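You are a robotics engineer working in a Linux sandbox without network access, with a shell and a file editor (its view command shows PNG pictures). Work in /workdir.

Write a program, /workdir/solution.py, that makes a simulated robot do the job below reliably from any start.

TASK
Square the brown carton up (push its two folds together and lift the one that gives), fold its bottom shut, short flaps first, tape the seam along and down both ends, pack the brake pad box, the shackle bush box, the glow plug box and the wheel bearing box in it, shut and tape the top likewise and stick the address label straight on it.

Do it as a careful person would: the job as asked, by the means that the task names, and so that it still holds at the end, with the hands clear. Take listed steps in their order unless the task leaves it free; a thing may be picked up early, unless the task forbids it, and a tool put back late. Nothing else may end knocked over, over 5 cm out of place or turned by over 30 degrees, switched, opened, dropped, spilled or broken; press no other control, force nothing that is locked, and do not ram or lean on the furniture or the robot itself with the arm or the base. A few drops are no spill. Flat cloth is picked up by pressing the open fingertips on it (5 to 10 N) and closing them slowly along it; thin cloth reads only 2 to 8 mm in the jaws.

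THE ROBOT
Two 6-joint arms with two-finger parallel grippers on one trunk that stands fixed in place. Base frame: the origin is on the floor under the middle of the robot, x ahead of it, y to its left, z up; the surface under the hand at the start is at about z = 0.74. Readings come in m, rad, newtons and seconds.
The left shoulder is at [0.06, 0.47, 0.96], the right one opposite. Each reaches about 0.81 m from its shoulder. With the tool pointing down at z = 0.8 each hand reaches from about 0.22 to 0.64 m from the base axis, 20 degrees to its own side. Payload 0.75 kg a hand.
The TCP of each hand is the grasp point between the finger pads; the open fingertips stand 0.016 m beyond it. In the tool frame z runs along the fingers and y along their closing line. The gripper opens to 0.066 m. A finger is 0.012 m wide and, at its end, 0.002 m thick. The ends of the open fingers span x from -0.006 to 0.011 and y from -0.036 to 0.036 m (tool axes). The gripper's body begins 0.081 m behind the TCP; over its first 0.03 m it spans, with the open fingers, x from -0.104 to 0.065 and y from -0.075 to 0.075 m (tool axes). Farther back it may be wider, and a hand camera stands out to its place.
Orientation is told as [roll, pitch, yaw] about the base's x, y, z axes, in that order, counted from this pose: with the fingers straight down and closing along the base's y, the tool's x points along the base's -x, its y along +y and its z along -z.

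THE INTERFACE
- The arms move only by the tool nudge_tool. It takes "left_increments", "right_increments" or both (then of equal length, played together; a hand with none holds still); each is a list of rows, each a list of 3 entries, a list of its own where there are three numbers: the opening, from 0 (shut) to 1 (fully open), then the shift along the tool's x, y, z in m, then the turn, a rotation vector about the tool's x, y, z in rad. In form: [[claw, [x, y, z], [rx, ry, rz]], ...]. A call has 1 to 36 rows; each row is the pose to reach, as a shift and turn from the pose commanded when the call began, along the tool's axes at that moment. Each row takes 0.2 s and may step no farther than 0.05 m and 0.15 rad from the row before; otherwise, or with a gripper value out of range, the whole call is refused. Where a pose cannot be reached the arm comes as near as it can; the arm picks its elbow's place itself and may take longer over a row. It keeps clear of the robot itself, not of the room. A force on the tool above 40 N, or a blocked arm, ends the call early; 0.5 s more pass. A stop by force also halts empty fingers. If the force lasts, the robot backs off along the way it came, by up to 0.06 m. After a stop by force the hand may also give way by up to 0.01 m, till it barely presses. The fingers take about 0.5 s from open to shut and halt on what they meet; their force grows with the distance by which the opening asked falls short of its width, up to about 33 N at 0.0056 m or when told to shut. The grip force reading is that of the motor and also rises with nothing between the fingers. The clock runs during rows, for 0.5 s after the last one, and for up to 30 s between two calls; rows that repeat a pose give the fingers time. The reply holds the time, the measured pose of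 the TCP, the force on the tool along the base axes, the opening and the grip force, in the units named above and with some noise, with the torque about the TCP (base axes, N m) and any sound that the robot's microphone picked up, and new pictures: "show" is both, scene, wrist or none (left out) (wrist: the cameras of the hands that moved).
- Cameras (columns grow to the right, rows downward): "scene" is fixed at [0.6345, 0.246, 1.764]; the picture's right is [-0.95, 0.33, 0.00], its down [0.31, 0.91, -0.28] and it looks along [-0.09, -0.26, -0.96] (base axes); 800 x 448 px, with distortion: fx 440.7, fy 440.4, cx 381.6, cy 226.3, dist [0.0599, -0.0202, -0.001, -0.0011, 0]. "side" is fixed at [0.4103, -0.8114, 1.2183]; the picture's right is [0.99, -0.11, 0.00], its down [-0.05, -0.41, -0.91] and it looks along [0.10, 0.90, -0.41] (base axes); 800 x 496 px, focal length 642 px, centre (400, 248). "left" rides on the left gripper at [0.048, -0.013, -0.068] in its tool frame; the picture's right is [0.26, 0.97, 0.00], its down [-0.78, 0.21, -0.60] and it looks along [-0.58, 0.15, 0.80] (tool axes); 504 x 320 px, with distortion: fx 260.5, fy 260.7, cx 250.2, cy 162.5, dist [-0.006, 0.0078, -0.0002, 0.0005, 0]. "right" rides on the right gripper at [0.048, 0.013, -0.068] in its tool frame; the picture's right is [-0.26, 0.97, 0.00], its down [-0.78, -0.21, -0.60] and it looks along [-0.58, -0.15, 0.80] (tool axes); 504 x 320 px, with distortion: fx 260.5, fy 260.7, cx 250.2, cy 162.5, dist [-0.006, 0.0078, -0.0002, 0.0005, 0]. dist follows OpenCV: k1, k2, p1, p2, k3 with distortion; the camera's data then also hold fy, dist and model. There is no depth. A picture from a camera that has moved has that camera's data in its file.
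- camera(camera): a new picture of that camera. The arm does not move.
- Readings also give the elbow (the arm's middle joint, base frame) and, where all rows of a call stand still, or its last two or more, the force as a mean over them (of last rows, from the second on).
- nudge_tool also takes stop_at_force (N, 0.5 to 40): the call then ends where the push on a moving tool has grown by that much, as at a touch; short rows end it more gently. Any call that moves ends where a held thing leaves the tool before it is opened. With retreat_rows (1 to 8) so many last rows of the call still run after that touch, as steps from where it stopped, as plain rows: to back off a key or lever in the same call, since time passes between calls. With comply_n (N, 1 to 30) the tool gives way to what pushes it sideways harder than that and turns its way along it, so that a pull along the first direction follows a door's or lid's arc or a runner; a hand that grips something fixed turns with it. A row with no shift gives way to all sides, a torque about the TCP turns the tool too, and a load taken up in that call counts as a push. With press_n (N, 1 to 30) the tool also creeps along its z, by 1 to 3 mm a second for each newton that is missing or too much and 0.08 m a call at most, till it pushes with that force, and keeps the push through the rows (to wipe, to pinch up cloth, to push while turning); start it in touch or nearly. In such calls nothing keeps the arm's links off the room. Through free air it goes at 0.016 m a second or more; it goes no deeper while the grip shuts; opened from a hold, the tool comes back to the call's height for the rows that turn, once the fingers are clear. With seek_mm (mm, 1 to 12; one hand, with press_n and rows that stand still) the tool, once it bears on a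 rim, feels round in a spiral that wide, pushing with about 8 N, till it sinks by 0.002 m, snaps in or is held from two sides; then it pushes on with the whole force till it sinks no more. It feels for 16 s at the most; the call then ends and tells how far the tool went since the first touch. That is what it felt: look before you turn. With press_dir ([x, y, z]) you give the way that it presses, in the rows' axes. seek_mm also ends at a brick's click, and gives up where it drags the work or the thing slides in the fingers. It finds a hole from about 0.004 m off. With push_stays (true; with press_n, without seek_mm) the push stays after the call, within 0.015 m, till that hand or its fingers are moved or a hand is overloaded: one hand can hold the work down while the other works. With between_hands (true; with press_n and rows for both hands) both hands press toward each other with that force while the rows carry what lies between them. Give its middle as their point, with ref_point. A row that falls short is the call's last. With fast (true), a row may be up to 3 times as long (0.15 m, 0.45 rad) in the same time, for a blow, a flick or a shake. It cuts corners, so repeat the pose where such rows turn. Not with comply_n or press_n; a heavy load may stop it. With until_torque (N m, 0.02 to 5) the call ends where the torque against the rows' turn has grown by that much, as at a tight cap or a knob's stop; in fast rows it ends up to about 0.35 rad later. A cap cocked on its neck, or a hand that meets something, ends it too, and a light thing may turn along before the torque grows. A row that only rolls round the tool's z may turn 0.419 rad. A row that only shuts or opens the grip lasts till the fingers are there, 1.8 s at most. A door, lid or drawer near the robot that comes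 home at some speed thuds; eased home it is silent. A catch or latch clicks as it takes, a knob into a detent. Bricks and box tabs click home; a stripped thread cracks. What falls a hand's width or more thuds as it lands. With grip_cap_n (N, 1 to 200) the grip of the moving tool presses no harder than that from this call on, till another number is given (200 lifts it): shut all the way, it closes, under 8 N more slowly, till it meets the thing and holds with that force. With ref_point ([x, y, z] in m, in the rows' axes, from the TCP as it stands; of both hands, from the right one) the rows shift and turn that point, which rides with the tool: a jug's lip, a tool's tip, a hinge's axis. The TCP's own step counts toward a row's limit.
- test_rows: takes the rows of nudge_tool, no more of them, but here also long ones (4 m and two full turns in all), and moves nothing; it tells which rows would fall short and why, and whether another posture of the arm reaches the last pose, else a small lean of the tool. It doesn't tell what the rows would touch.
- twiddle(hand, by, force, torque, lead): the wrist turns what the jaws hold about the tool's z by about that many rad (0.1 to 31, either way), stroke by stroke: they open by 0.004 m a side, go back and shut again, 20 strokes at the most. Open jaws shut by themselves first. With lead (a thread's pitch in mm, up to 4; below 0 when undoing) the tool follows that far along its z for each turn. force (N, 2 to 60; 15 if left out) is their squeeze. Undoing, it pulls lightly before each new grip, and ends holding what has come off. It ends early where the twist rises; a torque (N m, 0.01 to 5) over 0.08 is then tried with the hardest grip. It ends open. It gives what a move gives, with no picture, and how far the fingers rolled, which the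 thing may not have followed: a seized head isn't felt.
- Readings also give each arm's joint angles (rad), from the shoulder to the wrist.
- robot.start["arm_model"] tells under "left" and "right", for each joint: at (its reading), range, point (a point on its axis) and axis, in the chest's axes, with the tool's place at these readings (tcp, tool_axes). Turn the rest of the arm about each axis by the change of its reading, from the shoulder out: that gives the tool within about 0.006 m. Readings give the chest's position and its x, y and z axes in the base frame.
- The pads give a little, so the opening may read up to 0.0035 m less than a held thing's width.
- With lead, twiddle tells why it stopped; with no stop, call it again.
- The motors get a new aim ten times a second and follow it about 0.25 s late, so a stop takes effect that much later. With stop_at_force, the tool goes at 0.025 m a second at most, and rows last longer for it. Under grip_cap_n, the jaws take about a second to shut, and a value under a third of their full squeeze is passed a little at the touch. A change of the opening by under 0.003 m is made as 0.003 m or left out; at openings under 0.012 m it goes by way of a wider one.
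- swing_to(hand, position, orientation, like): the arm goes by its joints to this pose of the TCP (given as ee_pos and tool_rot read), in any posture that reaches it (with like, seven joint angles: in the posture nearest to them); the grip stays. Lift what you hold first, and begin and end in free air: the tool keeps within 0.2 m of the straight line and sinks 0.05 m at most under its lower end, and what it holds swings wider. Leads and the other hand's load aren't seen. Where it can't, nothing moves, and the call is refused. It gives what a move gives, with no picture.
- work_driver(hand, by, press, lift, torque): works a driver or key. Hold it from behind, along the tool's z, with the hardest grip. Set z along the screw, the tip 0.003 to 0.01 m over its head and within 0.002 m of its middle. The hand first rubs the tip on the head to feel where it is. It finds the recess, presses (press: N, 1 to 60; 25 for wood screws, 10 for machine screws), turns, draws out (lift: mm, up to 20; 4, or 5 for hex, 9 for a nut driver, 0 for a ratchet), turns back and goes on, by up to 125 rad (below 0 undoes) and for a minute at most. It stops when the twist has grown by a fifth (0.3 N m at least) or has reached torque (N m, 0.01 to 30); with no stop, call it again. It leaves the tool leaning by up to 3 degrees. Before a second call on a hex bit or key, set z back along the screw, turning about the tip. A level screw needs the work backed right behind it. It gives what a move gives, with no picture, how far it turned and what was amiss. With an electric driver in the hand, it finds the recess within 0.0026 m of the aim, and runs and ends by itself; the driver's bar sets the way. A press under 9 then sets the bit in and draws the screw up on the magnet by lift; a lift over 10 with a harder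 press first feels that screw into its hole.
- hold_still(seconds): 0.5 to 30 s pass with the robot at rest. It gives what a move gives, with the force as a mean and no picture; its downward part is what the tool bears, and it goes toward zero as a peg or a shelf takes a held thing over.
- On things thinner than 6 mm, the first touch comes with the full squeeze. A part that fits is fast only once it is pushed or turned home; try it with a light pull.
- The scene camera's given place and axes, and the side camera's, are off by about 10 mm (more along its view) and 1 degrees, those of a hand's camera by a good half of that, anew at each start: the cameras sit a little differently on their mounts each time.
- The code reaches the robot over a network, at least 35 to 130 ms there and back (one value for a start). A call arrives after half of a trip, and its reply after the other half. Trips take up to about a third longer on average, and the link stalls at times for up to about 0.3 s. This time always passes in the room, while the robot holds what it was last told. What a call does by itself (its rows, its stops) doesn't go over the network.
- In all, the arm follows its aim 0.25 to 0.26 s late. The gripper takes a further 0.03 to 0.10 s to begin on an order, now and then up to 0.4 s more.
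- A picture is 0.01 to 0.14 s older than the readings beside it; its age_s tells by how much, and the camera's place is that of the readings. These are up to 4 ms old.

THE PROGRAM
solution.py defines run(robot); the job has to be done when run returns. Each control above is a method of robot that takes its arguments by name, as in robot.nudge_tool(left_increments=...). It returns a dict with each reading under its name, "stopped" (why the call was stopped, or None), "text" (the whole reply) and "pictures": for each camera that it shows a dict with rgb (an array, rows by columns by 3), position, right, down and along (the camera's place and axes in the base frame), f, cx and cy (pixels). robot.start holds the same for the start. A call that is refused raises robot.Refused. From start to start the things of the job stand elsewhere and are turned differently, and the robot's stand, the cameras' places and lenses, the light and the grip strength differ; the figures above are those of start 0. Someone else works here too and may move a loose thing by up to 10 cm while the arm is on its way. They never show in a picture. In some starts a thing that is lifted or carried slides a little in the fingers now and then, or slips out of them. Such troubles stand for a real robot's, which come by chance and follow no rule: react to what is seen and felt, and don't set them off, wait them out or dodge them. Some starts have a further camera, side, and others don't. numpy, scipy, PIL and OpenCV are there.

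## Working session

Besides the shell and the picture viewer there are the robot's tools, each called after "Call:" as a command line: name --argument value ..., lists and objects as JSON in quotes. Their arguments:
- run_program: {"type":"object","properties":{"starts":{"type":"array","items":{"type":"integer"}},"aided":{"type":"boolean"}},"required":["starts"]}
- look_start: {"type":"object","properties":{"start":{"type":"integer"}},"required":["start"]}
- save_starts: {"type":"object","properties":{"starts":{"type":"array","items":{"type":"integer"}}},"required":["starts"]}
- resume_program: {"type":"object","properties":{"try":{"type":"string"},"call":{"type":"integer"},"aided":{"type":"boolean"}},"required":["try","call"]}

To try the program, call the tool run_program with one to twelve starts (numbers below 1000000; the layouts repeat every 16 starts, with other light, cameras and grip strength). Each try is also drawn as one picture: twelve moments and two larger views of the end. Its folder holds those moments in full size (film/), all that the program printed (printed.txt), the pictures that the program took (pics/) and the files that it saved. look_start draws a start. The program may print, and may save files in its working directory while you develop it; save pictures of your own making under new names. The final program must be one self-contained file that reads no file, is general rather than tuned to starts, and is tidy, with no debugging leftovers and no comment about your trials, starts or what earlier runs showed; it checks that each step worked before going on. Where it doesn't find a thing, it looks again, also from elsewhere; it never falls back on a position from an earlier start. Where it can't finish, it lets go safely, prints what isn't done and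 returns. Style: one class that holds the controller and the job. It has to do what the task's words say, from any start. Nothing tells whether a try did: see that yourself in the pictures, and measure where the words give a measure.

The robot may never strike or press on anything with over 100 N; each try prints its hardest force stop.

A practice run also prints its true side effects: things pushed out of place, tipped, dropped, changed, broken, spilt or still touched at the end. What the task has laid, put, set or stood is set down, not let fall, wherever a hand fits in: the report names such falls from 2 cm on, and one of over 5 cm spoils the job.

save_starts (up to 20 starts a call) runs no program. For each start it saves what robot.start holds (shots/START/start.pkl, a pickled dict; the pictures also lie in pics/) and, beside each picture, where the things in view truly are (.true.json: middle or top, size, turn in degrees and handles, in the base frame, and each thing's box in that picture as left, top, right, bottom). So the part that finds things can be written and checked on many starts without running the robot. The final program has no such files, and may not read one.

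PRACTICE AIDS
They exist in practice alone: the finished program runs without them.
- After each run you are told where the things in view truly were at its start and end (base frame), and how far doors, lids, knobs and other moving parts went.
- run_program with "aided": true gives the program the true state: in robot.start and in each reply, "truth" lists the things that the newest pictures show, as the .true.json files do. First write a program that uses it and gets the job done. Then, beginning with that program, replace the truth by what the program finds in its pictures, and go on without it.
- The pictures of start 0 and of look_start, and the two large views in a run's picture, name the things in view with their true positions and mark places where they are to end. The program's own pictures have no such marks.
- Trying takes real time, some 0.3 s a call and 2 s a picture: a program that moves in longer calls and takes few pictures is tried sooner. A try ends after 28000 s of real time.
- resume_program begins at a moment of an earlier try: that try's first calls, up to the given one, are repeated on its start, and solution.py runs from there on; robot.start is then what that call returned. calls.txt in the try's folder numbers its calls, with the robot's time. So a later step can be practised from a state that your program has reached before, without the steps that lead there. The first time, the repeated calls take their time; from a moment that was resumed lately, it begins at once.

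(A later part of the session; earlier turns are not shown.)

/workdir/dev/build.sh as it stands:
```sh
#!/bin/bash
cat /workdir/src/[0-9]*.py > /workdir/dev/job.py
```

```bash
cd /workdir; cat runs/151_start9005/printed.txt | tail -30; echo; tail -25 runs/151_start9005/calls.txt | cut -c1-250; echo; cat runs/151_start9040/printed.txt | tail -20; echo; cat runs/151_start9025/printed.txt | tail -20
```

```text
stick the label on: a move ended early: stopped in row 12 (left hand): the held thing left the tool; the commanded pose is now the measured one
stick the label on: the label is not to be seen
stick the label on: the label is not to be seen
stick the label on: the label is not to be seen
stick the label on: the label is not to be seen
stick the label on: the label is not to be seen
Not done: stick the label on

603 1193.7 s nudge_tool
604 1193.8 s camera
605 1193.9 s camera
606 1194.0 s camera
607 1196.9 s nudge_tool
608 1197.0 s camera
609 1197.1 s camera
610 1200.0 s nudge_tool
611 1204.7 s nudge_tool
612 1204.8 s camera
613 1204.9 s camera
614 1205.0 s camera
615 1208.8 s nudge_tool
616 1213.8 s nudge_tool
617 1213.8 s camera
618 1213.9 s camera
619 1217.6 s nudge_tool
620 1220.6 s nudge_tool
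621 1222.0 s nudge_tool
622 1223.4 s nudge_tool
623 1224.8 s nudge_tool
624 1226.0 s nudge_tool
625 1226.1 s camera
626 1226.2 s camera
627 1226.3 s camera

fold the bottom's long flaps: the left hand cannot go the way from [ 0.44 -0.05  0.96]
fold the bottom's long flaps: the left hand cannot go the way from [ 0.44 -0.05  0.96]
fold the bottom's long flaps: the left hand cannot go the way from [ 0.44 -0.05  0.96]
fold the bottom's long flaps: the left hand cannot go the way from [ 0.44 -0.05  0.96]
fold the bottom's long flaps: the left hand cannot go the way from [ 0.44 -0.05  0.96]
Not done: fold the bottom's long flaps, tape the bottom, turn the carton over, spread the top's long flaps, make room for packing, pack the brake pad box, pack the shackle bush box, pack the glow plug box, pack the wheel bearing box, bring the carton back, fold the top's short flaps, fold the top's long flaps, tape the top, stick the label on

pack the brake pad box: the brake pad box is not in the jaws
pack the brake pad box: the brake pad box is out of reach
pack the brake pad box: the brake pad box is out of reach
pack the brake pad box: the brake pad box is out of reach
pack the brake pad box: the brake pad box is out of reach
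pack the brake pad box: the brake pad box is out of reach
Not done: pack the brake pad box, pack the shackle bush box, pack the glow plug box, pack the wheel bearing box, bring the carton back, fold the top's short flaps, fold the top's long flaps, tape the top, stick the label on
```

```bash
cd /workdir; cat src/80_label.py src/90_job.py src/62_flaps.py src/66_flip.py
```

```text
    # ---- Labelling

    def pinching(self, point, along, pitch, grip):
        """The waypoint that points the left hand along the label and down, one finger above the other."""
        return goal(point, tool(slant(-along, 90 - pitch), np.cross(Z, along)), grip, by=TIP)

    def take_label(self, label):
        """Lifts the overhanging end with the lower finger, shuts the upper one on it and peels the label off."""
        along = rot_z(label.yaw) @ X

        def lower_tip(inward, height, grip):
            point = label.centre + (inward - LABEL[0] / 2) * along + height * Z
            return self.pinching(point + grip * OPENING / 2 * slant(along, pitch), along, pitch, grip)

        for pitch in range(40, 66, 5):
            way = [lower_tip(-0.008, 0.09, 0.7), lower_tip(-0.008, 0, 0.7), lower_tip(-0.004, -0.016, 0.7), lower_tip(0.013, -0.016, 0.7)]
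            if hand_clearance(way + [lower_tip(0.014, 0.008, 0)], self.surroundings()[-1:]) > 0.012:
                break
        self.begin({"left": way}, label)
        self.go("left", *way, step=0.012, hold=1)
        self.peek()
        self.go("left", lower_tip(0.013, 0.001, 0.7), step=0.004, hold=1)
        self.peek()
        self.go("left", *[lower_tip(0.014, 0.008 - 0.01 * grip, grip) for grip in np.linspace(0.65, 0, 12)], hold=2)
        self.peek()
        self.go("left", lower_tip(0.02, 0.03, 0), lower_tip(0.04, 0.07, 0), lower_tip(0.05, 0.16, 0), step=0.008)
        self.peek()

    def stick_label(self, carton):
        """Lays the label on the left flap from its far end on, and dabs it down with the right hand."""
        e, n, _ = rot_z(carton.yaw).T
        middle = at_height(carton.centre, RIM + 0.001) + 0.035 * n
        far, free = middle + LABEL[0] / 2 * e, LABEL[0] - 0.015

        def held(slope, lift=0.0, grip=0, back=0.0):
            return self.pinching(far + free * slant(-e, 90 - slope) + lift * Z - back * e, e, 32, grip)

        def over(along, height, aside=0.0, force=0):
            return goal(middle + along * e + aside * n + height * Z, tool(slant(-n, 20), -e), 0, -force * Z, TIP)

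        def dabs(places):
            return [over(along, height, aside, force) for along, aside in places
                    for height, force in ((0.012, 0), (0, 6), (0.012, 0))]

        self.begin({"left": [held(45, 0.05), held(6)]})
        left_behind = fit(self.look("scene"), lying_label, self.label.row, [0.11, 0.11, 0.5])
        if left_behind.quality > 0.7 and left_behind.shares["white"] > 0.6:
            raise RuntimeError("the label is still on its feeder")
        self.go("left", held(45, 0.015))
        self.go("left", held(45), held(25), held(6), step=0.006, hold=1)
        self.peek()
        self.begin({"right": [over(0.045, 0.08), over(0.045, 0), over(-0.05, 0)]})
        self.go("right", *dabs([(0.045, 0), (0.022, 0), (0, 0)])[:-1], step=0.01, hold=1)
        self.grip("left", 0.25, hold=2)
        self.go("left", held(6, 0.004, 0.25, 0.03), step=0.006)
        self.go("left", held(6, 0.06, 0.25, 0.04), shifted(held(6, 0.1, 0.25, 0.02), 0.2 * Y))
        self.go("right", over(0, 0.012), *dabs([(-0.022, 0), (-0.046, 0)] + [(along, -0.025) for along in (-0.045, -0.015, 0.015, 0.045)]
                                                + [(along, 0.025) for along in (0.045, 0.015, -0.015, -0.045)]), step=0.012)
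        self.go("right", over(-0.045, 0.08, 0.025))

    # ---- The job

    def square_up(self):
        def room(place):
            w = goal(place + 0.115 * Y, tool(slant(Y, 24), -Y), by=NAIL)
            return np.vstack([footprint(place, 0, 0.25, LONG), w.p + hand_points(0) @ w.R.T])

        self.open_flat(self.find_lying(), self.roomiest([np.array([0.455, y, TABLE]) for y in (-0.13, -0.145, -0.16, -0.175)], room))

    def fold_bottom_ends(self):
        self.fold_pair(self.see_carton(), LONG / 2, UPTURNED - 0.0045, 0, 100, 4)
        self.park()
        carton = self.see_carton()
        for h, lean in (("left", 20), ("right", 10)):
            out = SIDE[h] * rot_z(wrap(carton.yaw, np.pi / 2)) @ Y
            self.crease(h, at_height(carton.centre, UPTURNED - 0.0045) + LONG / 2 * out, out, SIDE[h] * np.cross(Z, out), lean)
            self.park(h)

    def fold_top_ends(self):
        carton = self.see_carton()
        for end in (1, -1):
            self.fold_short_top(carton, end * rot_z(carton.yaw) @ X)

    def fold_sides(self):
        """If it has to be done again, the flap that lies lower goes first, and its hand holds the carton down."""
        carton = self.centred()
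        right, left = carton.flaps["long"]
        first = ("right" if right > left else "left") if self.attempt else None
        self.fold_pair(carton, SHORT / 2, carton.rim, min(right, left, 0), 90, 6, first)

    def tape(self):
        carton = self.centred()
        self.take_gun(self.ready_gun())
        self.measure_gun(carton)
        self.hold_flaps(carton)
        self.run_tape(carton)
        self.put_gun_back()
        self.go("left", shifted(self.aim["left"], 0.06 * Z + 0.04 * Y))

    def turn_over(self):
        def room(place):
            low = [self.flip_goal("right", place, *pose) for pose in ((0.853, 0, 0, 12, 0.008), (0.803, 0, -180, -12))]
            low.append(self.flip_goal("left", place, 0.803, 0, 0, 50, 0.02))
            return np.vstack([footprint(place, 0, LONG + 0.04, SHORT)] + [w.p + hand_points(OPENING * w.grip) @ w.R.T for w in low])

        places = [np.array([self.spot[0], -0.12 + aside, TABLE]) for aside in sorted(np.arange(-0.04, 0.041, 0.01), key=abs)]
        self.flip(self.see_carton(), self.roomiest(places, room))

    def packing_place(self):
        places = [np.array([self.spot[0], y, TABLE]) for y in (-0.24, -0.22, -0.2, -0.18)]
        return self.roomiest(places, lambda place: footprint(place, 0, LONG, SHORT + 0.02))

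    def pack(self, name):
        if self.attempt:
            self.boxes[name] = self.find_box(name)
        if not any(self.move_box(name) for _ in range(3)):
            raise RuntimeError(f"the {name} is not within the right hand's reach yet")

    def put_label(self):
        carton = self.see_carton()
        self.begin({"left": [watching(self.label.centre, Y, 0, 0.28)]}, hold=1)
        self.label = self.find_label()
        self.take_label(self.label)
        self.stick_label(carton)

    def stands(self, rim, place, yaw, play=1):
        carton = self.find_carton(rim, place, yaw)
        return np.linalg.norm(carton.centre - place) < 0.025 * play and abs(carton.yaw - yaw) < rad(7) * play

    def steps(self):
        """What is to be done, how it is done, and how to see that it is."""
        def shut(side, fold_ends, folded):
            return [(f"fold the {side}'s short flaps", fold_ends, partial(self.has_flaps, "short", 60, 180)),
                    (f"fold the {side}'s long flaps", self.fold_sides, partial(self.has_flaps, "long", folded, 180)),
                    (f"tape the {side}", self.tape, lambda: not self.gun_out and self.is_taped())]

        bottom = shut("bottom", self.fold_bottom_ends, 33)
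        bottom.insert(1, ("turn the carton lengthwise", lambda: self.turn_standing(self.see_carton(), SKEW, self.spot),
                          lambda: self.stands(UPTURNED, self.spot, SKEW)))
        return [("look the table over", self.survey, lambda: self.spot is not None),
                ("square the carton up", self.square_up, lambda: self.find_lying().shear > rad(75)),
                ("stand the carton on its top", lambda: self.stand_up(self.find_lying(), self.spot),
                 lambda: self.stands(UPTURNED, self.spot, np.pi / 2, 3) and np.median(np.abs(self.carton.row[4:])) < rad(30)),
                *bottom,
                ("turn the carton over", self.turn_over, self.is_upright),
                ("spread the top's long flaps", lambda: self.spread(self.see_carton()), partial(self.has_flaps, "long", -180, -30)),
                ("make room for packing", lambda: self.drag(self.see_carton(), self.packing_place(), 0),
                 lambda: self.stands(RIM, self.packing_place(), 0, 1.5)),
                *[(f"pack the {name}", partial(self.pack, name), partial(self.is_packed, name)) for name in BOXES],
                ("bring the carton back", lambda: self.drag(self.see_carton(), self.spot, SKEW), lambda: self.stands(RIM, self.spot, SKEW)),
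                *shut("top", self.fold_top_ends, 25),
                ("stick the label on", self.put_label, self.is_labelled)]

    def withdraw(self):
        """Sets down what the hands hold and takes them clear of the work."""
        troubles = RuntimeError, self.robot.Refused
        with suppress(*troubles):
            if self.load["right"] and self.holds("right", 0.024):
                rise = max(self.carton.rim + 0.09 - self.where("right", self.load["right"].point)[2], 0) * Z
                self.go("right", *[self.within_reach("right", shifted(self.aim["right"], shift)) for shift in (rise, rise - 0.05 * Y)])
                self.put_gun_back()
            if self.carried and self.holds(self.carried.hand, self.carried.width):
                self.set_down(self.carried.hand, *self.carried.back)
        self.carried = self.load["right"] = None
        for h in HANDS:
            with suppress(*troubles):
                self.grip(h, min(1, (self.opening(h) + 0.012) / OPENING), grip_cap_n=200)
            with suppress(*troubles):
                back = shifted(self.aim[h], -0.025 * self.aim[h].R[:, 2])
                self.go(h, *[self.within_reach(h, shifted(back, rise * max(0, 1.02 - back.p[2]) * Z)) for rise in (0, 0.3, 0.6, 1)])
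        with suppress(*troubles):
            self.park()

    def accomplish(self, task, act, done):
        """Does a step, again if it does not show as done; tells whether it does in the end."""
        for self.attempt in range(6):
            try:
                act()
                self.park()
            except (RuntimeError, self.robot.Refused) as trouble:
                print(f"{task}: {trouble}")
                self.withdraw()
            with suppress(RuntimeError, self.robot.Refused):
                if done():
                    return True
        return False

    def work(self):
        steps = self.steps()
        while steps and self.accomplish(*steps[0]):
            steps.pop(0)
        print("Not done: " + ", ".join(task for task, _, _ in steps) if steps else "The carton is packed, taped and labelled.")


def run(robot):
    CartonJob(robot).work()
    # ---- Flaps

    def fold_pair(self, carton, half, height, start, end, push, first=None):
        """Folds the flaps on the left and on the right inward, each with a shut hand: together, or one hand first."""
        axes = rot_z(wrap(carton.yaw, np.pi / 2))

        def both(angle, gap, force, radius=0.055):
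            poses = []
            for h in HANDS:
                out = SIDE[h] * axes[:, 1]
                R, normal = tool(slant(out, 47), -out), slant(out, 90 - angle)
                point = at_height(carton.centre, height) + half * out + radius * slant(-out, angle)
                point += normal * (0.002 + gap + TIP[0] * abs(normal @ R[:, 0]))
                poses.append(self.within_reach(h, goal(point, R, 0, -force * normal, TIP), margin=0.02))
            return poses

        before = [both(0, 0.04 - 0.1 * np.sin(rad(start)), 0, 0.11), both(start, 0.02, 0)]
        fold = [both(angle, 0, push * max(angle, 0) / end) for angle in np.linspace(start, end, 8)]
        self.begin(paired(before + fold), carton)
        self.move(paired(before))
        for hands in [[first], [h for h in HANDS if h != first]] if first else [HANDS]:
            self.move({h: paired(fold)[h] for h in hands}, step=0.012, hold=1)
        self.peek()
        self.move(paired([both(75, 0, 2), both(55, 0, 1), both(45, 0.04, 0)]), step=0.02)

    def crease(self, hand, hinge, out, camera, lean):
        """Squeezes a half folded flap against the inside of its wall, so that it stays down."""
        def astride(inward, height, grip, lean=0):
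            R = tool(slant(out, lean) + 0.3 * camera, camera)
            return self.within_reach(hand, goal(hinge - inward * out + height * Z - 0.018 * camera, R, grip, by=TIP))

        down = [astride(0.008, 0.10, 1, lean), astride(0.012, 0.02, 1, lean / 2), astride(0.012, -0.032, 1)]
        self.begin({hand: down})
        self.go(hand, *down, step=0.015)
        for grip in (0.6, 0.3, 0.2):
            with suppress(RuntimeError):  # the yielding flap is taken for a thing that slips out
                self.go(hand, astride(0.033 * grip - 0.003, -0.032, grip), step=0.005, hold=1)
        self.peek()
        self.go(hand, astride(0.025, -0.032, 0.9), astride(0.02, 0.02, 0.9, lean / 2), astride(0.01, 0.10, 0.9, lean))

    def turn_standing(self, carton, yaw, place):
        """Takes the upturned carton by a long flap, and turns and moves it."""
        first, last = (wrap(angle + np.pi / 4) - np.pi / 4 for angle in (carton.yaw, yaw))

        def held(share, lift=0.008, grip=0):
            along = rot_z(first + share * (last - first)) @ X
            middle = carton.centre + share * (place - carton.centre)
            return goal(at_height(middle, 0.974 + lift) + SHORT / 2 * np.cross(along, Z), tool(Z, -along), grip)

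        reach = [self.within_reach("right", held(0, 0.06, 0.7)), held(0, 0, 0.7)]
        carry = [held(share) for share in np.linspace(0, 1, 5)] + [held(1, -0.002)]
        self.begin({"right": reach + carry}, carton)
        self.go("right", *reach)
        self.grip("right", 0)
        self.go("right", *carry, step=0.02, turn=0.08, hold=1)
        self.let_go("right", 0.5, 0.05 * Z)


    def fold_short_top(self, carton, out):
        """Pushes a short top flap over with one finger of the open right hand, then creases it."""
        hinge, camera = at_height(carton.centre, RIM - 0.0055) + LONG / 2 * out, np.cross(Z, out) * np.sign(-out[0])

        def astride(inward, height, grip):
            return goal(hinge - inward * out + height * Z, tool(Z, camera), grip, by=TIP)

        reach = [self.within_reach("right", astride(-0.055, 0.11, 0.5)), self.within_reach("right", astride(-0.04, 0.05, 0.5))]
        fold = [self.within_reach("right", astride(-0.02, 0.045, 0.7)), astride(0.005, 0.03, 1), astride(0.012, 0.01, 1), astride(0.012, -0.032, 1)]
        self.begin({"right": reach + fold}, carton)
        self.go("right", *reach)
        self.go("right", *fold, step=0.012)
        self.peek()
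        for grip in (0.6, 0.3, 0.2):
            with suppress(RuntimeError):  # the yielding flap is taken for a thing that slips out
                self.go("right", astride(0.033 * grip - 0.003, -0.032, grip), step=0.005, hold=1)
        self.peek()
        self.go("right", astride(0.025, -0.032, 0.9), astride(0.02, 0.02, 0.9), self.within_reach("right", astride(0.01, 0.10, 0.9)))

    # ---- Turning over

    def flip_goal(self, hand, centre, height, yaw, roll, lean, gap=0.0, push=17):
        """The waypoint that sets a hand's fingertips on a long wall of the rolling carton."""
        out, up = SIDE[hand] * rot_z(yaw) @ Y, rot_z(yaw) @ rot_y(rad(roll)) @ Z
        point = at_height(centre, height) + out * (SHORT / 2 + 0.0015 + gap + TIP[0] * abs(np.sin(rad(lean))))
        return goal(point, tool(out * np.cos(rad(lean)) + up * np.sin(rad(lean)), up), float(hand == "right"), -push * out, TIP)

    def clamp(self, centre, height, yaw, roll, lean, *press):
        return (self.flip_goal("left", centre, height, yaw, 0, 50, *press),
                self.flip_goal("right", centre, height, yaw, roll, lean, *press))

    def slide(self, carton, place, yaw, later=()):
        """Slides the upturned carton to a place between both hands, in postures that serve for the later stages too."""
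        reach = [self.clamp(carton.centre, height, carton.yaw, 0, 40, gap, 0)
                 for height, gap in ((0.953, 0.05), (0.856, 0.02), (0.856, 0.004))]
        slide = [self.clamp(carton.centre, 0.856, carton.yaw, 0, 40, 0, 6), self.clamp(place, 0.856, yaw, 0, 40, 0, 6),
                 self.clamp(place, 0.856, yaw, 0, 40, 0.008, 0)]
        self.begin(paired([*reach, *slide, *later]), carton)
        self.move(paired(reach))
        self.move(paired(slide), step=0.008)

    def centred(self):
        """The carton; if it is still empty and has slid off the spot, it is brought back first."""
        carton = self.see_carton()
        if carton.rim == RIM or np.linalg.norm(carton.centre - self.spot) < 0.014 and abs(carton.yaw - SKEW) < rad(3.5):
            return carton
        self.slide(carton, self.spot, SKEW)
        self.move(paired([self.clamp(self.spot, height, SKEW, 0, 40, gap, 0) for height, gap in ((0.856, 0.02), (0.953, 0.05))]))
        self.park()
        return self.see_carton()

    def flip(self, carton, place):
        """Lifts the carton between both hands and rolls it upright: the right drives, the left is the pivot."""
        def do(stages, **options):
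            self.move(paired(stages), **options)

        both = self.clamp
        take = [both(place, 0.853, 0, 0, 12, 0.008, 0), both(place, 0.853, 0, 0, 12)]
        lift = [both(place, 0.876, 0, 0, 11), both(place, 0.93, 0, 0, 5)]
        roll = [both(place, 0.93, 0, -angle, lean) for angle, lean in ((60, 0), (120, 0), (180, -5))]
        lower = [both(place, height, 0, -180, -12) for height in (0.83, 0.818, 0.810, 0.803, 0.796)]
        self.slide(carton, place, 0, take + lift + roll + lower)
        do(take, step=0.005, hold=2)
        do(lift, step=0.012, turn=0.03)
        self.peek()
        do(roll, turn=0.06)
        self.peek()
        for stage in lower:
            do([stage], step=0.007, turn=0.015)
            if min(self.pose(h)[0][2] - self.aim[h].p[2] for h in HANDS) > 0.003:
                break
        self.peek()
        height = self.where("right")[2]
        do([both(place, height, 0, -180, -12, 0.004, 0), both(place, height + 0.01, 0, -180, -25, 0.02, 0),
            both(place, 0.95, 0, -180, -30, 0.05, 0)])

    def spread(self, carton):
        """Bends the long top flaps out, so that they stay out of the way."""
        def both(angle, push=0, radius=0.057):
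            poses = []
            for h in HANDS:
                out = SIDE[h] * rot_z(carton.yaw) @ Y
                normal = slant(out, 90 - angle)
                point = at_height(carton.centre, 0.845) + SHORT / 2 * out + radius * slant(-out, angle) - 0.004 * normal
                poses.append(self.within_reach(h, goal(point, tool(slant(out, 25), -out), 0, push * normal, TIP)))
            return poses

        inside = [both(12, 0, 0.11), both(25)]
        bend = [both(0, 2), both(-25, 4), both(-50, 5), both(-75, 5), both(-90, 5), both(-105, 5)]
        leave = [both(-80), both(-55), both(-35), both(-25, 0, 0.12)]
        self.begin(paired(inside + bend + leave), carton)
        self.move(paired(inside))
        self.move(paired(bend), step=0.012, hold=3)
        self.peek()
        self.move(paired(leave), step=0.02)

    def drag(self, carton, place, yaw):
        """Slides the open carton sideways, with the open right hand against the inside of a long wall."""
        side = np.sign(place[1] - carton.centre[1])

        def inside(centre, yaw, height, gap=0.0):
            wall = side * rot_z(yaw) @ Y
            return goal(at_height(centre, height) + (0.074 - gap) * wall, tool(slant(-wall, 8), wall), 1, by=NAIL)

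        down = [inside(carton.centre, carton.yaw, 0.95, 0.04), inside(carton.centre, carton.yaw, 0.81, 0.015)]
        slide = [inside(carton.centre, carton.yaw, 0.81), inside(place, yaw, 0.81)]
        up = [inside(place, yaw, 0.81, 0.02), inside(place, yaw, 0.95, 0.04)]
        self.begin({"right": down + slide + up}, carton)
        self.go("right", *down)
        self.go("right", *slide, step=0.012, hold=1)
        self.go("right", *up)
```

```bash
cd /workdir; cat src/70_pack.py; sed -n 200,240p src/40_control.py; cat dev/pics.py; cat dev/reach.py
```

```text
    # ---- Packing

    def grasps(self, hand, box, blocks, most_lean, most_depth):
        """Ways to take a lying box from above that keep clear of the blocks, the best first."""
        options = []
        for across in (0, 1):
            length, width, height = box.size[1 - across], box.size[across], box.size[2]
            for side, pitch, roll, offset, depth, play in product(
                    (1, -1), (0, 10, -10, 20, -20, 30, -30, 40, -40), (0, 8, -8, 16, -16, 24, -24),
                    (0, 0.012, -0.012, 0.024, -0.024), (most_depth, 0.012), (0.022, 0.011)):
                if width < OPENING - 0.008 and abs(offset) < length / 2 - 0.015 and np.hypot(pitch, roll) <= most_lean:
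                    cost = abs(pitch) / 15 + abs(roll) / 6 + abs(offset) / 0.01 - depth / 0.008 - play / 0.011
                    options.append((cost, across, side, pitch, roll, offset, min(depth, height - 0.004), play))
        for _, across, side, pitch, roll, offset, depth, play in sorted(options):
            along = side * box.axes[:, 1 - across]
            level = tool(slant(along, pitch), along)
            R, width = spin(rad(roll) * along) @ level, box.size[across] / np.cos(rad(roll)) + play
            point = box.centre + offset * along + (box.size[2] / 2 - depth) * Z
            grasp = goal(point, R, min(1, width / OPENING), by=TIP)
            if not postures(hand, grasp.p, R):
                continue
            grasp.p += max(0, TABLE + 0.002 - (grasp.p + hand_points(width) @ R.T)[:, 2].min()) * Z
            over = shifted(grasp, (0.04 + box.size[2]) * unit(Z - R[:, 2]))
            way = [self.within_reach(hand, shifted(over, 0.04 * Z + 0.035 * R[:, 0])), over, grasp]
            if hand_clearance(way, blocks) > 0.003 and self.plan(hand, way)[1] > 0.05:
                held = goal(point, level, by=TIP)
                yield SimpleNamespace(hand=hand, way=way, width=box.size[across],
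                                      box=block(level.T @ (box.centre - held.p), level.T @ box.axes, box.size))

    def holding(self, grasp, box, lift=0.0, grip=0):
        """The waypoint that brings the grasped box to where `box` lies."""
        return goal(box.centre + lift * Z, box.axes @ grasp.box.axes.T, grip, by=grasp.box.centre)

    def plan_packing(self, name, box, blocks):
        """The right hand's grasp that takes a box into its slot, and that slot."""
        along, height = SLOTS[name]
        axes = rot_z(self.carton.yaw)
        centre = at_height(self.carton.centre, FLOOR + height + box.size[2] / 2) + along * axes[:, 0]
        for grasp in self.grasps("right", box, blocks, 10, 0.016):
            for quarters in range(4):
                slot = block(centre, axes @ rot_z(quarters * np.pi / 2), box.size)
                way = [self.holding(grasp, slot, 0.1), self.holding(grasp, slot)]
                if abs(way[1].R[:, 1] @ axes[:, 0]) > 0.9 and way[1].R[1, 0] * grasp.way[2].R[1, 0] > 0 and self.plan("right", way)[1] > 0.05:
                    return grasp, slot
        return None

    def plan_relay(self, name, box, blocks):
        """A grasp of either hand that takes a box to a free place from which the right hand can pack it, and that place."""
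        places = [block([x, y, TABLE + box.size[2] / 2], rot_z(rad(yaw)), box.size)
                  for x, y, yaw in sorted(product(np.arange(0.29, 0.5, 0.03), np.arange(-0.07, 0.06, 0.02), (90, 60, 120, 30, 150, 0)),
                                          key=lambda p: np.hypot(p[0] - 0.35, p[1] - 0.01) + abs(p[2] - 90) / 1000)]
        outlines = [footprint(place.centre, np.arctan2(*place.axes[1::-1, 0]), *box.size[:2]) for place in places]
        free = (place for place, outline in zip(places, outlines)
                if outline[:, 0].min() > self.edge + 0.008 and clearance(outline, blocks) > 0.015)
        places = list(islice((place for place in free if self.plan_packing(name, place, blocks)), 12))
        for hand in HANDS:
            for grasp in islice(self.grasps(hand, box, blocks, 45, 0.024), 60):
                for place, half in product(places, (0, 1)):
                    place = block(place.centre, place.axes @ rot_z(half * np.pi), box.size)
                    way = [self.holding(grasp, place, lift, grasp.width / OPENING + 0.14) for lift in (0.07, 0)]
                    if self.plan(hand, way)[1] > 0.05 and hand_clearance(way, blocks) > 0.006:
                        return grasp, place
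        return None

    def raised(self, hand, w, height):
        return self.within_reach(hand, shifted(w, max(0, height - w.p[2]) * Z))

    def close_in(self, name, hand, way, height):
        """Looks at a box from the first waypoint, and gives the others, corrected by what that shows."""
        box = self.boxes[name]
        self.begin({hand: [self.raised(hand, way[0], height)] + way})
        self.go(hand, way[0], hold=1)
        model = partial(lying_box, size=box.size, colour=BOX_COLOURS[name])
        start = [*box.centre[:2], np.arctan2(*box.axes[1::-1, 0]), TABLE]
        seen = box_found(fit(self.look(hand), model, start, [0.016, 0.016, 0.2, 0], 300, BOX_COLOURS[name] + " white"))
        if seen.quality < 0.6:
            raise RuntimeError(f"the {name} is not where it was")
        turn = seen.axes @ box.axes.T
        return [goal(seen.centre + turn @ (w.p - box.centre), turn @ w.R, w.grip, w.force) for w in way[1:]]

    def plan_drawing(self, box, blocks):
        """A hand, and its way, that draws a box to a free place with the fingertips pressed on its top."""
        top, table = box.centre + (box.size[2] / 2 + 0.002) * Z, block([0.5, 0, TABLE - 0.05], np.eye(3), [2, 2, 0.1])
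        outline = footprint(box.centre, np.arctan2(*box.axes[1::-1, 0]), *box.size[:2])
        for veer, hand in product((0, 30, -30, 60, -60, 90, -90, 135, -135, 180), HANDS):
            back = unit(at_height(SHOULDER[hand] - top, 0))
            shift = 0.08 * rot_z(rad(veer)) @ back
            clear = [clearance(outline + share * shift, blocks) for share in np.linspace(0, 1, 5)]
            if min(clear) < min(clear[0], 0.005) or clear[-1] < 0.02 or (outline + shift)[:, 0].min() < self.edge + 0.01:
                continue
            for lean, turn, camera in product((10, 25, 40, 48, 54, 60), (0, 20, -20, 40, -40), (Z, -Z)):
                R = tool(slant(rot_z(rad(turn)) @ back, lean), camera)
                stages = (R @ [0.025, 0, -0.085], 1, 0), (0.025 * Z, 0, 0), (ZERO, 0, 7), (shift, 0, 7), (shift + 0.05 * Z, 0, 0)
                way = [goal(top - 0.004 * back + move, R, grip, -force * Z, TIP) for move, grip, force in stages]
                if postures(hand, way[2].p, R) and hand_clearance(way, blocks + [table]) > 0.004 and self.plan(hand, way)[1] > 0.05:
                    return hand, way
        return None

    def draw_box(self, name, blocks):
        """Slides a box that no grasp reaches, and finds it again."""
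        plan = self.plan_drawing(self.boxes[name], blocks)
        if not plan:
            raise RuntimeError(f"the {name} is out of reach")
        hand, (over, pressed, drawn, lifted) = plan[0], self.close_in(name, *plan, 0.9)
        self.go(hand, over, step=0.012, hold=3)
        self.go(hand, pressed, step=0.008, hold=1)
        self.go(hand, drawn, step=0.008, hold=1)
        self.peek()
        self.go(hand, lifted, step=0.012)
        self.park(hand)
        self.boxes[name] = self.find_box(name)

    def pick(self, name, grasp, height):
        """Takes a box and lifts it."""
        hand = grasp.hand
        over, down = self.close_in(name, hand, grasp.way, height)
        self.go(hand, over, down, step=0.015, hold=1)
        if self.pose(hand)[0][2] > down.p[2] + 0.008:
            raise RuntimeError(f"the jaws have not come down round the {name}")
        self.grip(hand, 0)
        self.peek()
        if not self.holds(hand, grasp.width):
            raise RuntimeError(f"the {name} is not in the jaws")
        back = [shifted(w, ZERO, 0) for w in (self.raised(hand, over, height), over, down)]
        self.carried = SimpleNamespace(hand=hand, width=grasp.width, back=back)
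        self.go(hand, *back[1::-1], step=0.02)

    def set_down(self, hand, above, near, down):
        self.begin({hand: [above, near, down]})
        self.go(hand, near, step=0.02)
        with suppress(RuntimeError):  # the box has come to rest early
            self.go(hand, shifted(down, -0.001 * Z), step=0.008, hold=1)
        self.peek()
        self.carried = None
        self.grip(hand, min(1, (self.opening(hand) + 0.009) / OPENING), hold=2)
        self.go(hand, *[shifted(w, ZERO, self.aim[hand].grip) for w in (near, above)], step=0.02)

    def move_box(self, name):
        """Takes a box one stage on, and tells whether that was into the carton."""
        box = self.boxes[name]
        blocks = self.surroundings(name) + open_carton_blocks(self.carton)
        packing = self.plan_packing(name, box, blocks)
        plan = packing or self.plan_relay(name, box, blocks)
        if not plan:
            self.draw_box(name, blocks)
            return False
        grasp, place = plan
        height = 0.96 if packing else 0.9
        self.pick(name, grasp, height)
        down = self.holding(grasp, place)
        self.set_down(grasp.hand, self.raised(grasp.hand, down, height), shifted(down, 0.025 * Z), down)
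        self.boxes[name] = place
        if not packing:
            self.park(grasp.hand)
        return bool(packing)
        rgb = cv2.remap(picture["rgb"], *maps, cv2.INTER_CUBIC, borderMode=cv2.BORDER_REPLICATE)
        view = SimpleNamespace(name=name, rgb=rgb, K=K, position=np.array(picture["position"]), axes=U @ V)
        if name in HANDS:
            p, R = self.read_pose(name)
            view.joints, view.mount = self.joints(name), (R.T @ (view.position - p), R.T @ view.axes)
        view.pose = camera_pose(view, self.errors[name])
        return view

    def look(self, *names):
        for name in names or CAMERAS:
            if name not in self.views:
                self.views[name] = self.view(name, self.call("camera", camera=name)["pictures"][name])
        return [self.views[name] for name in names or CAMERAS]

    def calibrate(self):
        """Looks round the table and works the errors of the joints and cameras out from the pictures."""
        views = [self.view(name, self.robot.start["pictures"][name]) for name in CAMERAS]
        for h in HANDS:
            self.swing(h, self.posture[h])
        for left, right in zip(SURVEY["left"], SURVEY["right"]):
            self.travel({"left": np.array(left), "right": np.array(right)}, hold=1)
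            views += self.look(*HANDS)
        self.park()
        views += self.look(*HANDS)
        masks = {}
        for h in HANDS:
            fingers = np.percentile([v.rgb.max(2) for v in views if v.name == h], 75, axis=0) < 60
            masks[h] = cv2.erode((~fingers).astype(np.uint8), np.ones((9, 9)))
        self.errors, misses = adjust(views, *tracks(views, masks))
        if np.median(misses) > 1:
            raise RuntimeError("the pictures do not agree with each other")
        for v in views:
            v.pose = camera_pose(v, self.errors[v.name])
        for h in HANDS:
            self.posture[h] = self.joints(h) + self.errors[h][:6]
            self.aim[h] = self.standing(h, self.posture[h], 1.0)
        return views

import sys; sys.path.insert(0,'/workdir/dev')
from sheet import *
folder=sys.argv[1]; s=seq(folder)
if len(sys.argv)==2: print(' '.join(f'{a}{c[0]}' for a,c,_ in s)); sys.exit()
t=[tile(f,504,320) for n in sys.argv[2:] for a,c,f in s if a==int(n)]
t+=[np.zeros_like(t[0])]*(-len(t)%3)
cv2.imwrite('/tmp/a.jpg',np.vstack([np.hstack(t[i:i+3]) for i in range(0,len(t),3)]),[1,88])
import sys,pickle,time; sys.path.insert(0,'/workdir/dev')
from job import *
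NS=SimpleNamespace
st=pickle.load(open('/workdir/shots/0/start.pkl','rb'))
J=CartonJob(NS(start=st)); J.edge=0.256
J.label=NS(centre=np.array([0.328,0.272,0.815]),yaw=rad(-21))
J.gun_rest=NS(centre=np.array([0.38,-0.44,TABLE]),yaw=0,handle=np.array([0.38,-0.44,0.77]),axes=np.eye(3))
J.carton=NS(centre=np.array([0.375,-0.239,TABLE]),yaw=0,rim=RIM,row=np.r_[0.375,-0.239,0,rad([90,0,-54,0,-54])],flaps={'long':(-54,-54),'short':(0,0)})
name=sys.argv[1]+' box'; size=np.array(BOXES[name]); J.boxes={}
blocks=J.surroundings(name)+open_carton_blocks(J.carton)
y=float(sys.argv[2])
for x in map(float,sys.argv[3].split(',')):
    out=[]
    for yaw in map(float,sys.argv[4].split(',')):
        box=block([x,y,TABLE+size[2]/2],rot_z(rad(yaw)),size); t=time.time()
        p=J.plan_packing(name,box,blocks); r=p or J.plan_relay(name,box,blocks); t1=time.time()-t
        d=None if r else J.plan_drawing(box,blocks)
        out.append(('P' if p else 'R' if r else 'D%s%.0f'%(d[0][0],np.degrees(np.arccos(-d[1][2].R[2,2]))) if d else '-')+'(%.0f,%.0f)'%(t1,time.time()-t-t1))
    print(x,out,flush=True)
```

```bash
cd /workdir; ls runs/151_start9005/ ; ls runs/151_start9005/pics | tail -60 | tr '\n' ' '; echo; sed -n 520,565p runs/151_start9005/calls.txt | tr '\n' ';'
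```

```text
calls.txt
film
film.png
pics
printed.txt
solution.py
604_scene.json 604_scene.png 611_left.json 611_left.png 612_right.json 612_right.png 613_scene.json 613_scene.png 615_left.json 615_left.png 616_right.json 616_right.png 617_scene.json 617_scene.png 619_left.json 619_left.png 620_scene.json 620_scene.png 623_left.json 623_left.png 624_right.json 624_right.png 625_scene.json 625_scene.png 628_left.json 628_left.png 629_scene.json 629_scene.png 636_left.json 636_left.png 637_right.json 637_right.png 638_scene.json 638_scene.png 640_left.json 640_left.png 641_right.json 641_right.png 642_scene.json 642_scene.png 644_left.json 644_left.png 645_scene.json 645_scene.png 648_left.json 648_left.png 649_right.json 649_right.png 650_scene.json 650_scene.png 653_left.json 653_left.png 654_scene.json 654_scene.png 661_left.json 661_left.png 662_right.json 662_right.png 663_scene.json 663_scene.png 
520 1070.3 s nudge_tool;521 1071.7 s nudge_tool;522 1073.1 s nudge_tool;523 1074.5 s nudge_tool;524 1075.7 s nudge_tool;525 1075.8 s camera;526 1075.9 s camera;527 1076.0 s camera;528 1080.8 s nudge_tool;529 1081.0 s camera;530 1081.1 s camera;531 1081.2 s camera;532 1084.2 s nudge_tool;533 1084.2 s camera;534 1084.3 s camera;535 1087.2 s nudge_tool;536 1091.8 s nudge_tool;537 1091.9 s camera;538 1092.0 s camera;539 1092.1 s camera;540 1096.0 s nudge_tool;541 1101.0 s nudge_tool;542 1101.1 s camera;543 1101.2 s camera;544 1104.8 s nudge_tool;545 1107.9 s nudge_tool;546 1109.3 s nudge_tool;547 1110.7 s nudge_tool;548 1112.2 s nudge_tool;549 1113.3 s nudge_tool;550 1113.4 s camera;551 1113.6 s camera;552 1113.7 s camera;553 1118.5 s nudge_tool;554 1118.6 s camera;555 1118.7 s camera;556 1118.8 s camera;557 1121.7 s nudge_tool;558 1121.8 s camera;559 1121.9 s camera;560 1124.7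 s nudge_tool;561 1129.5 s nudge_tool;562 1129.6 s camera;563 1129.7 s camera;564 1129.8 s camera;565 1133.6 s nudge_tool;
```

```bash
cd /workdir; python3 dev/pics.py runs/151_start9005 | tr ' ' '\n' | awk '$0+0>=545 && $0+0<=600' | tr '\n' ' '; sed -n 505,520p runs/151_start9005/calls.txt | tr '\n' ';'; grep -n "def peek" -A8 src/*.py; grep -n "def confirm" -A22 src/*.py; cat dev/final.sh
```

```text
545s 548l 549r 550s 553l 554s 561l 562r 563s 565l 566r 567s 569l 570s 573l 574r 575s 578l 579s 586l 587r 588s 590l 591r 592s 594l 595s 598l 599r 600s 505 1043.3 s camera;506 1043.5 s camera;507 1046.4 s nudge_tool;508 1046.5 s camera;509 1046.6 s camera;510 1049.4 s nudge_tool;511 1054.0 s nudge_tool;512 1054.1 s camera;513 1054.4 s camera;514 1054.5 s camera;515 1058.3 s nudge_tool;516 1063.2 s nudge_tool;517 1063.3 s camera;518 1063.4 s camera;519 1067.0 s nudge_tool;520 1070.3 s nudge_tool;src/50_find.py:27:    def confirm(self, thing, *hands):
src/50_find.py-28-        """Makes sure that a thing has not been moved while the hands were on their way."""
src/50_find.py-29-        views, free = self.look(*hands, "scene"), np.zeros(len(thing.row))
src/50_find.py-30-        free[:3] = 0.11, 0.11, 0.5
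src/50_find.py-31-        here = fit(views, thing.model, thing.row, free / 20, 100)
src/50_find.py-32-        if here.quality < 0.65 and fit(views, thing.model, thing.row, free, 2500).quality > here.quality + 0.15:
src/50_find.py-33-            raise RuntimeError("the thing has been moved")
src/50_find.py-34-
src/50_find.py-35-    def find_lying(self):
src/50_find.py-36-        """The carton on its side: flat, square or anything between."""
src/50_find.py-37-        carton = self.seek("carton", [partial(fit, model=lying_carton, start=[0.42, -0.12, 0, rad(shear)], crowd=4000,
src/50_find.py-38-                                              spread=[0.16, 0.22, 0.7, rad(play)]) for shear, play in ((2, 0), (90, 28), (32, 30))], SPOT)
src/50_find.py-39-        carton.yaw, carton.shear = carton.row[2:]
src/50_find.py-40-        carton.centre = at_height(carton.row, TABLE) - 0.075 * np.cos(carton.shear) * rot_z(carton.yaw) @ Y
src/50_find.py-41-        return carton
src/50_find.py-42-
src/50_find.py-43-    def find_carton(self, rim, place, yaw, views=None):
src/50_find.py-44-        """The standing carton, expected at a place, with the angles of its long and of its short flaps."""
src/50_find.py-45-        def search(wider):
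src/50_find.py-46-            return partial(fit, model=partial(standing_carton, rim=rim), start=np.r_[place[:2], yaw, rad([90, 15, 50, 15, 50])],
src/50_find.py-47-                           spread=np.r_[wider * np.array([0.04, 0.04, 0.2]), 0.14, rad([80, 65, 80, 65])], crowd=1500 * wider)
src/50_find.py-48-
src/50_find.py-49-        carton = self.carton = self.seek("carton", [search(1), search(3)], at_height(place, rim), 0.66, views)
#!/bin/bash
bash /workdir/dev/build.sh
python3 - <<'P'
import re,ast
s=open('/workdir/dev/job.py').read()
s=re.sub(r'(?m)^ *self\.peek\(\)\n','',s)
s=re.sub(r'\n{3,}(?=    )','\n\n',s); s=re.sub(r'\n{4,}','\n\n\n',s); s=re.sub(r'(?<=\S)\n(    # ---- )',r'\n\n\1',s)
ast.parse(s); assert 'peek' not in s
open('/workdir/solution.py','w').write(s)
names=set(re.findall(r'(?m)^\s*def (\w+)',s))|{n for l in re.findall(r'(?m)^([A-Z_, ]+) = ',s) for n in re.findall(r'\w+',l)}
print('unused',[n for n in names if len(re.findall(r'\b'+n+r'\b',s))<2],'lines',s.count('\n'),'widest',max(map(len,s.split('\n'))))
P
```

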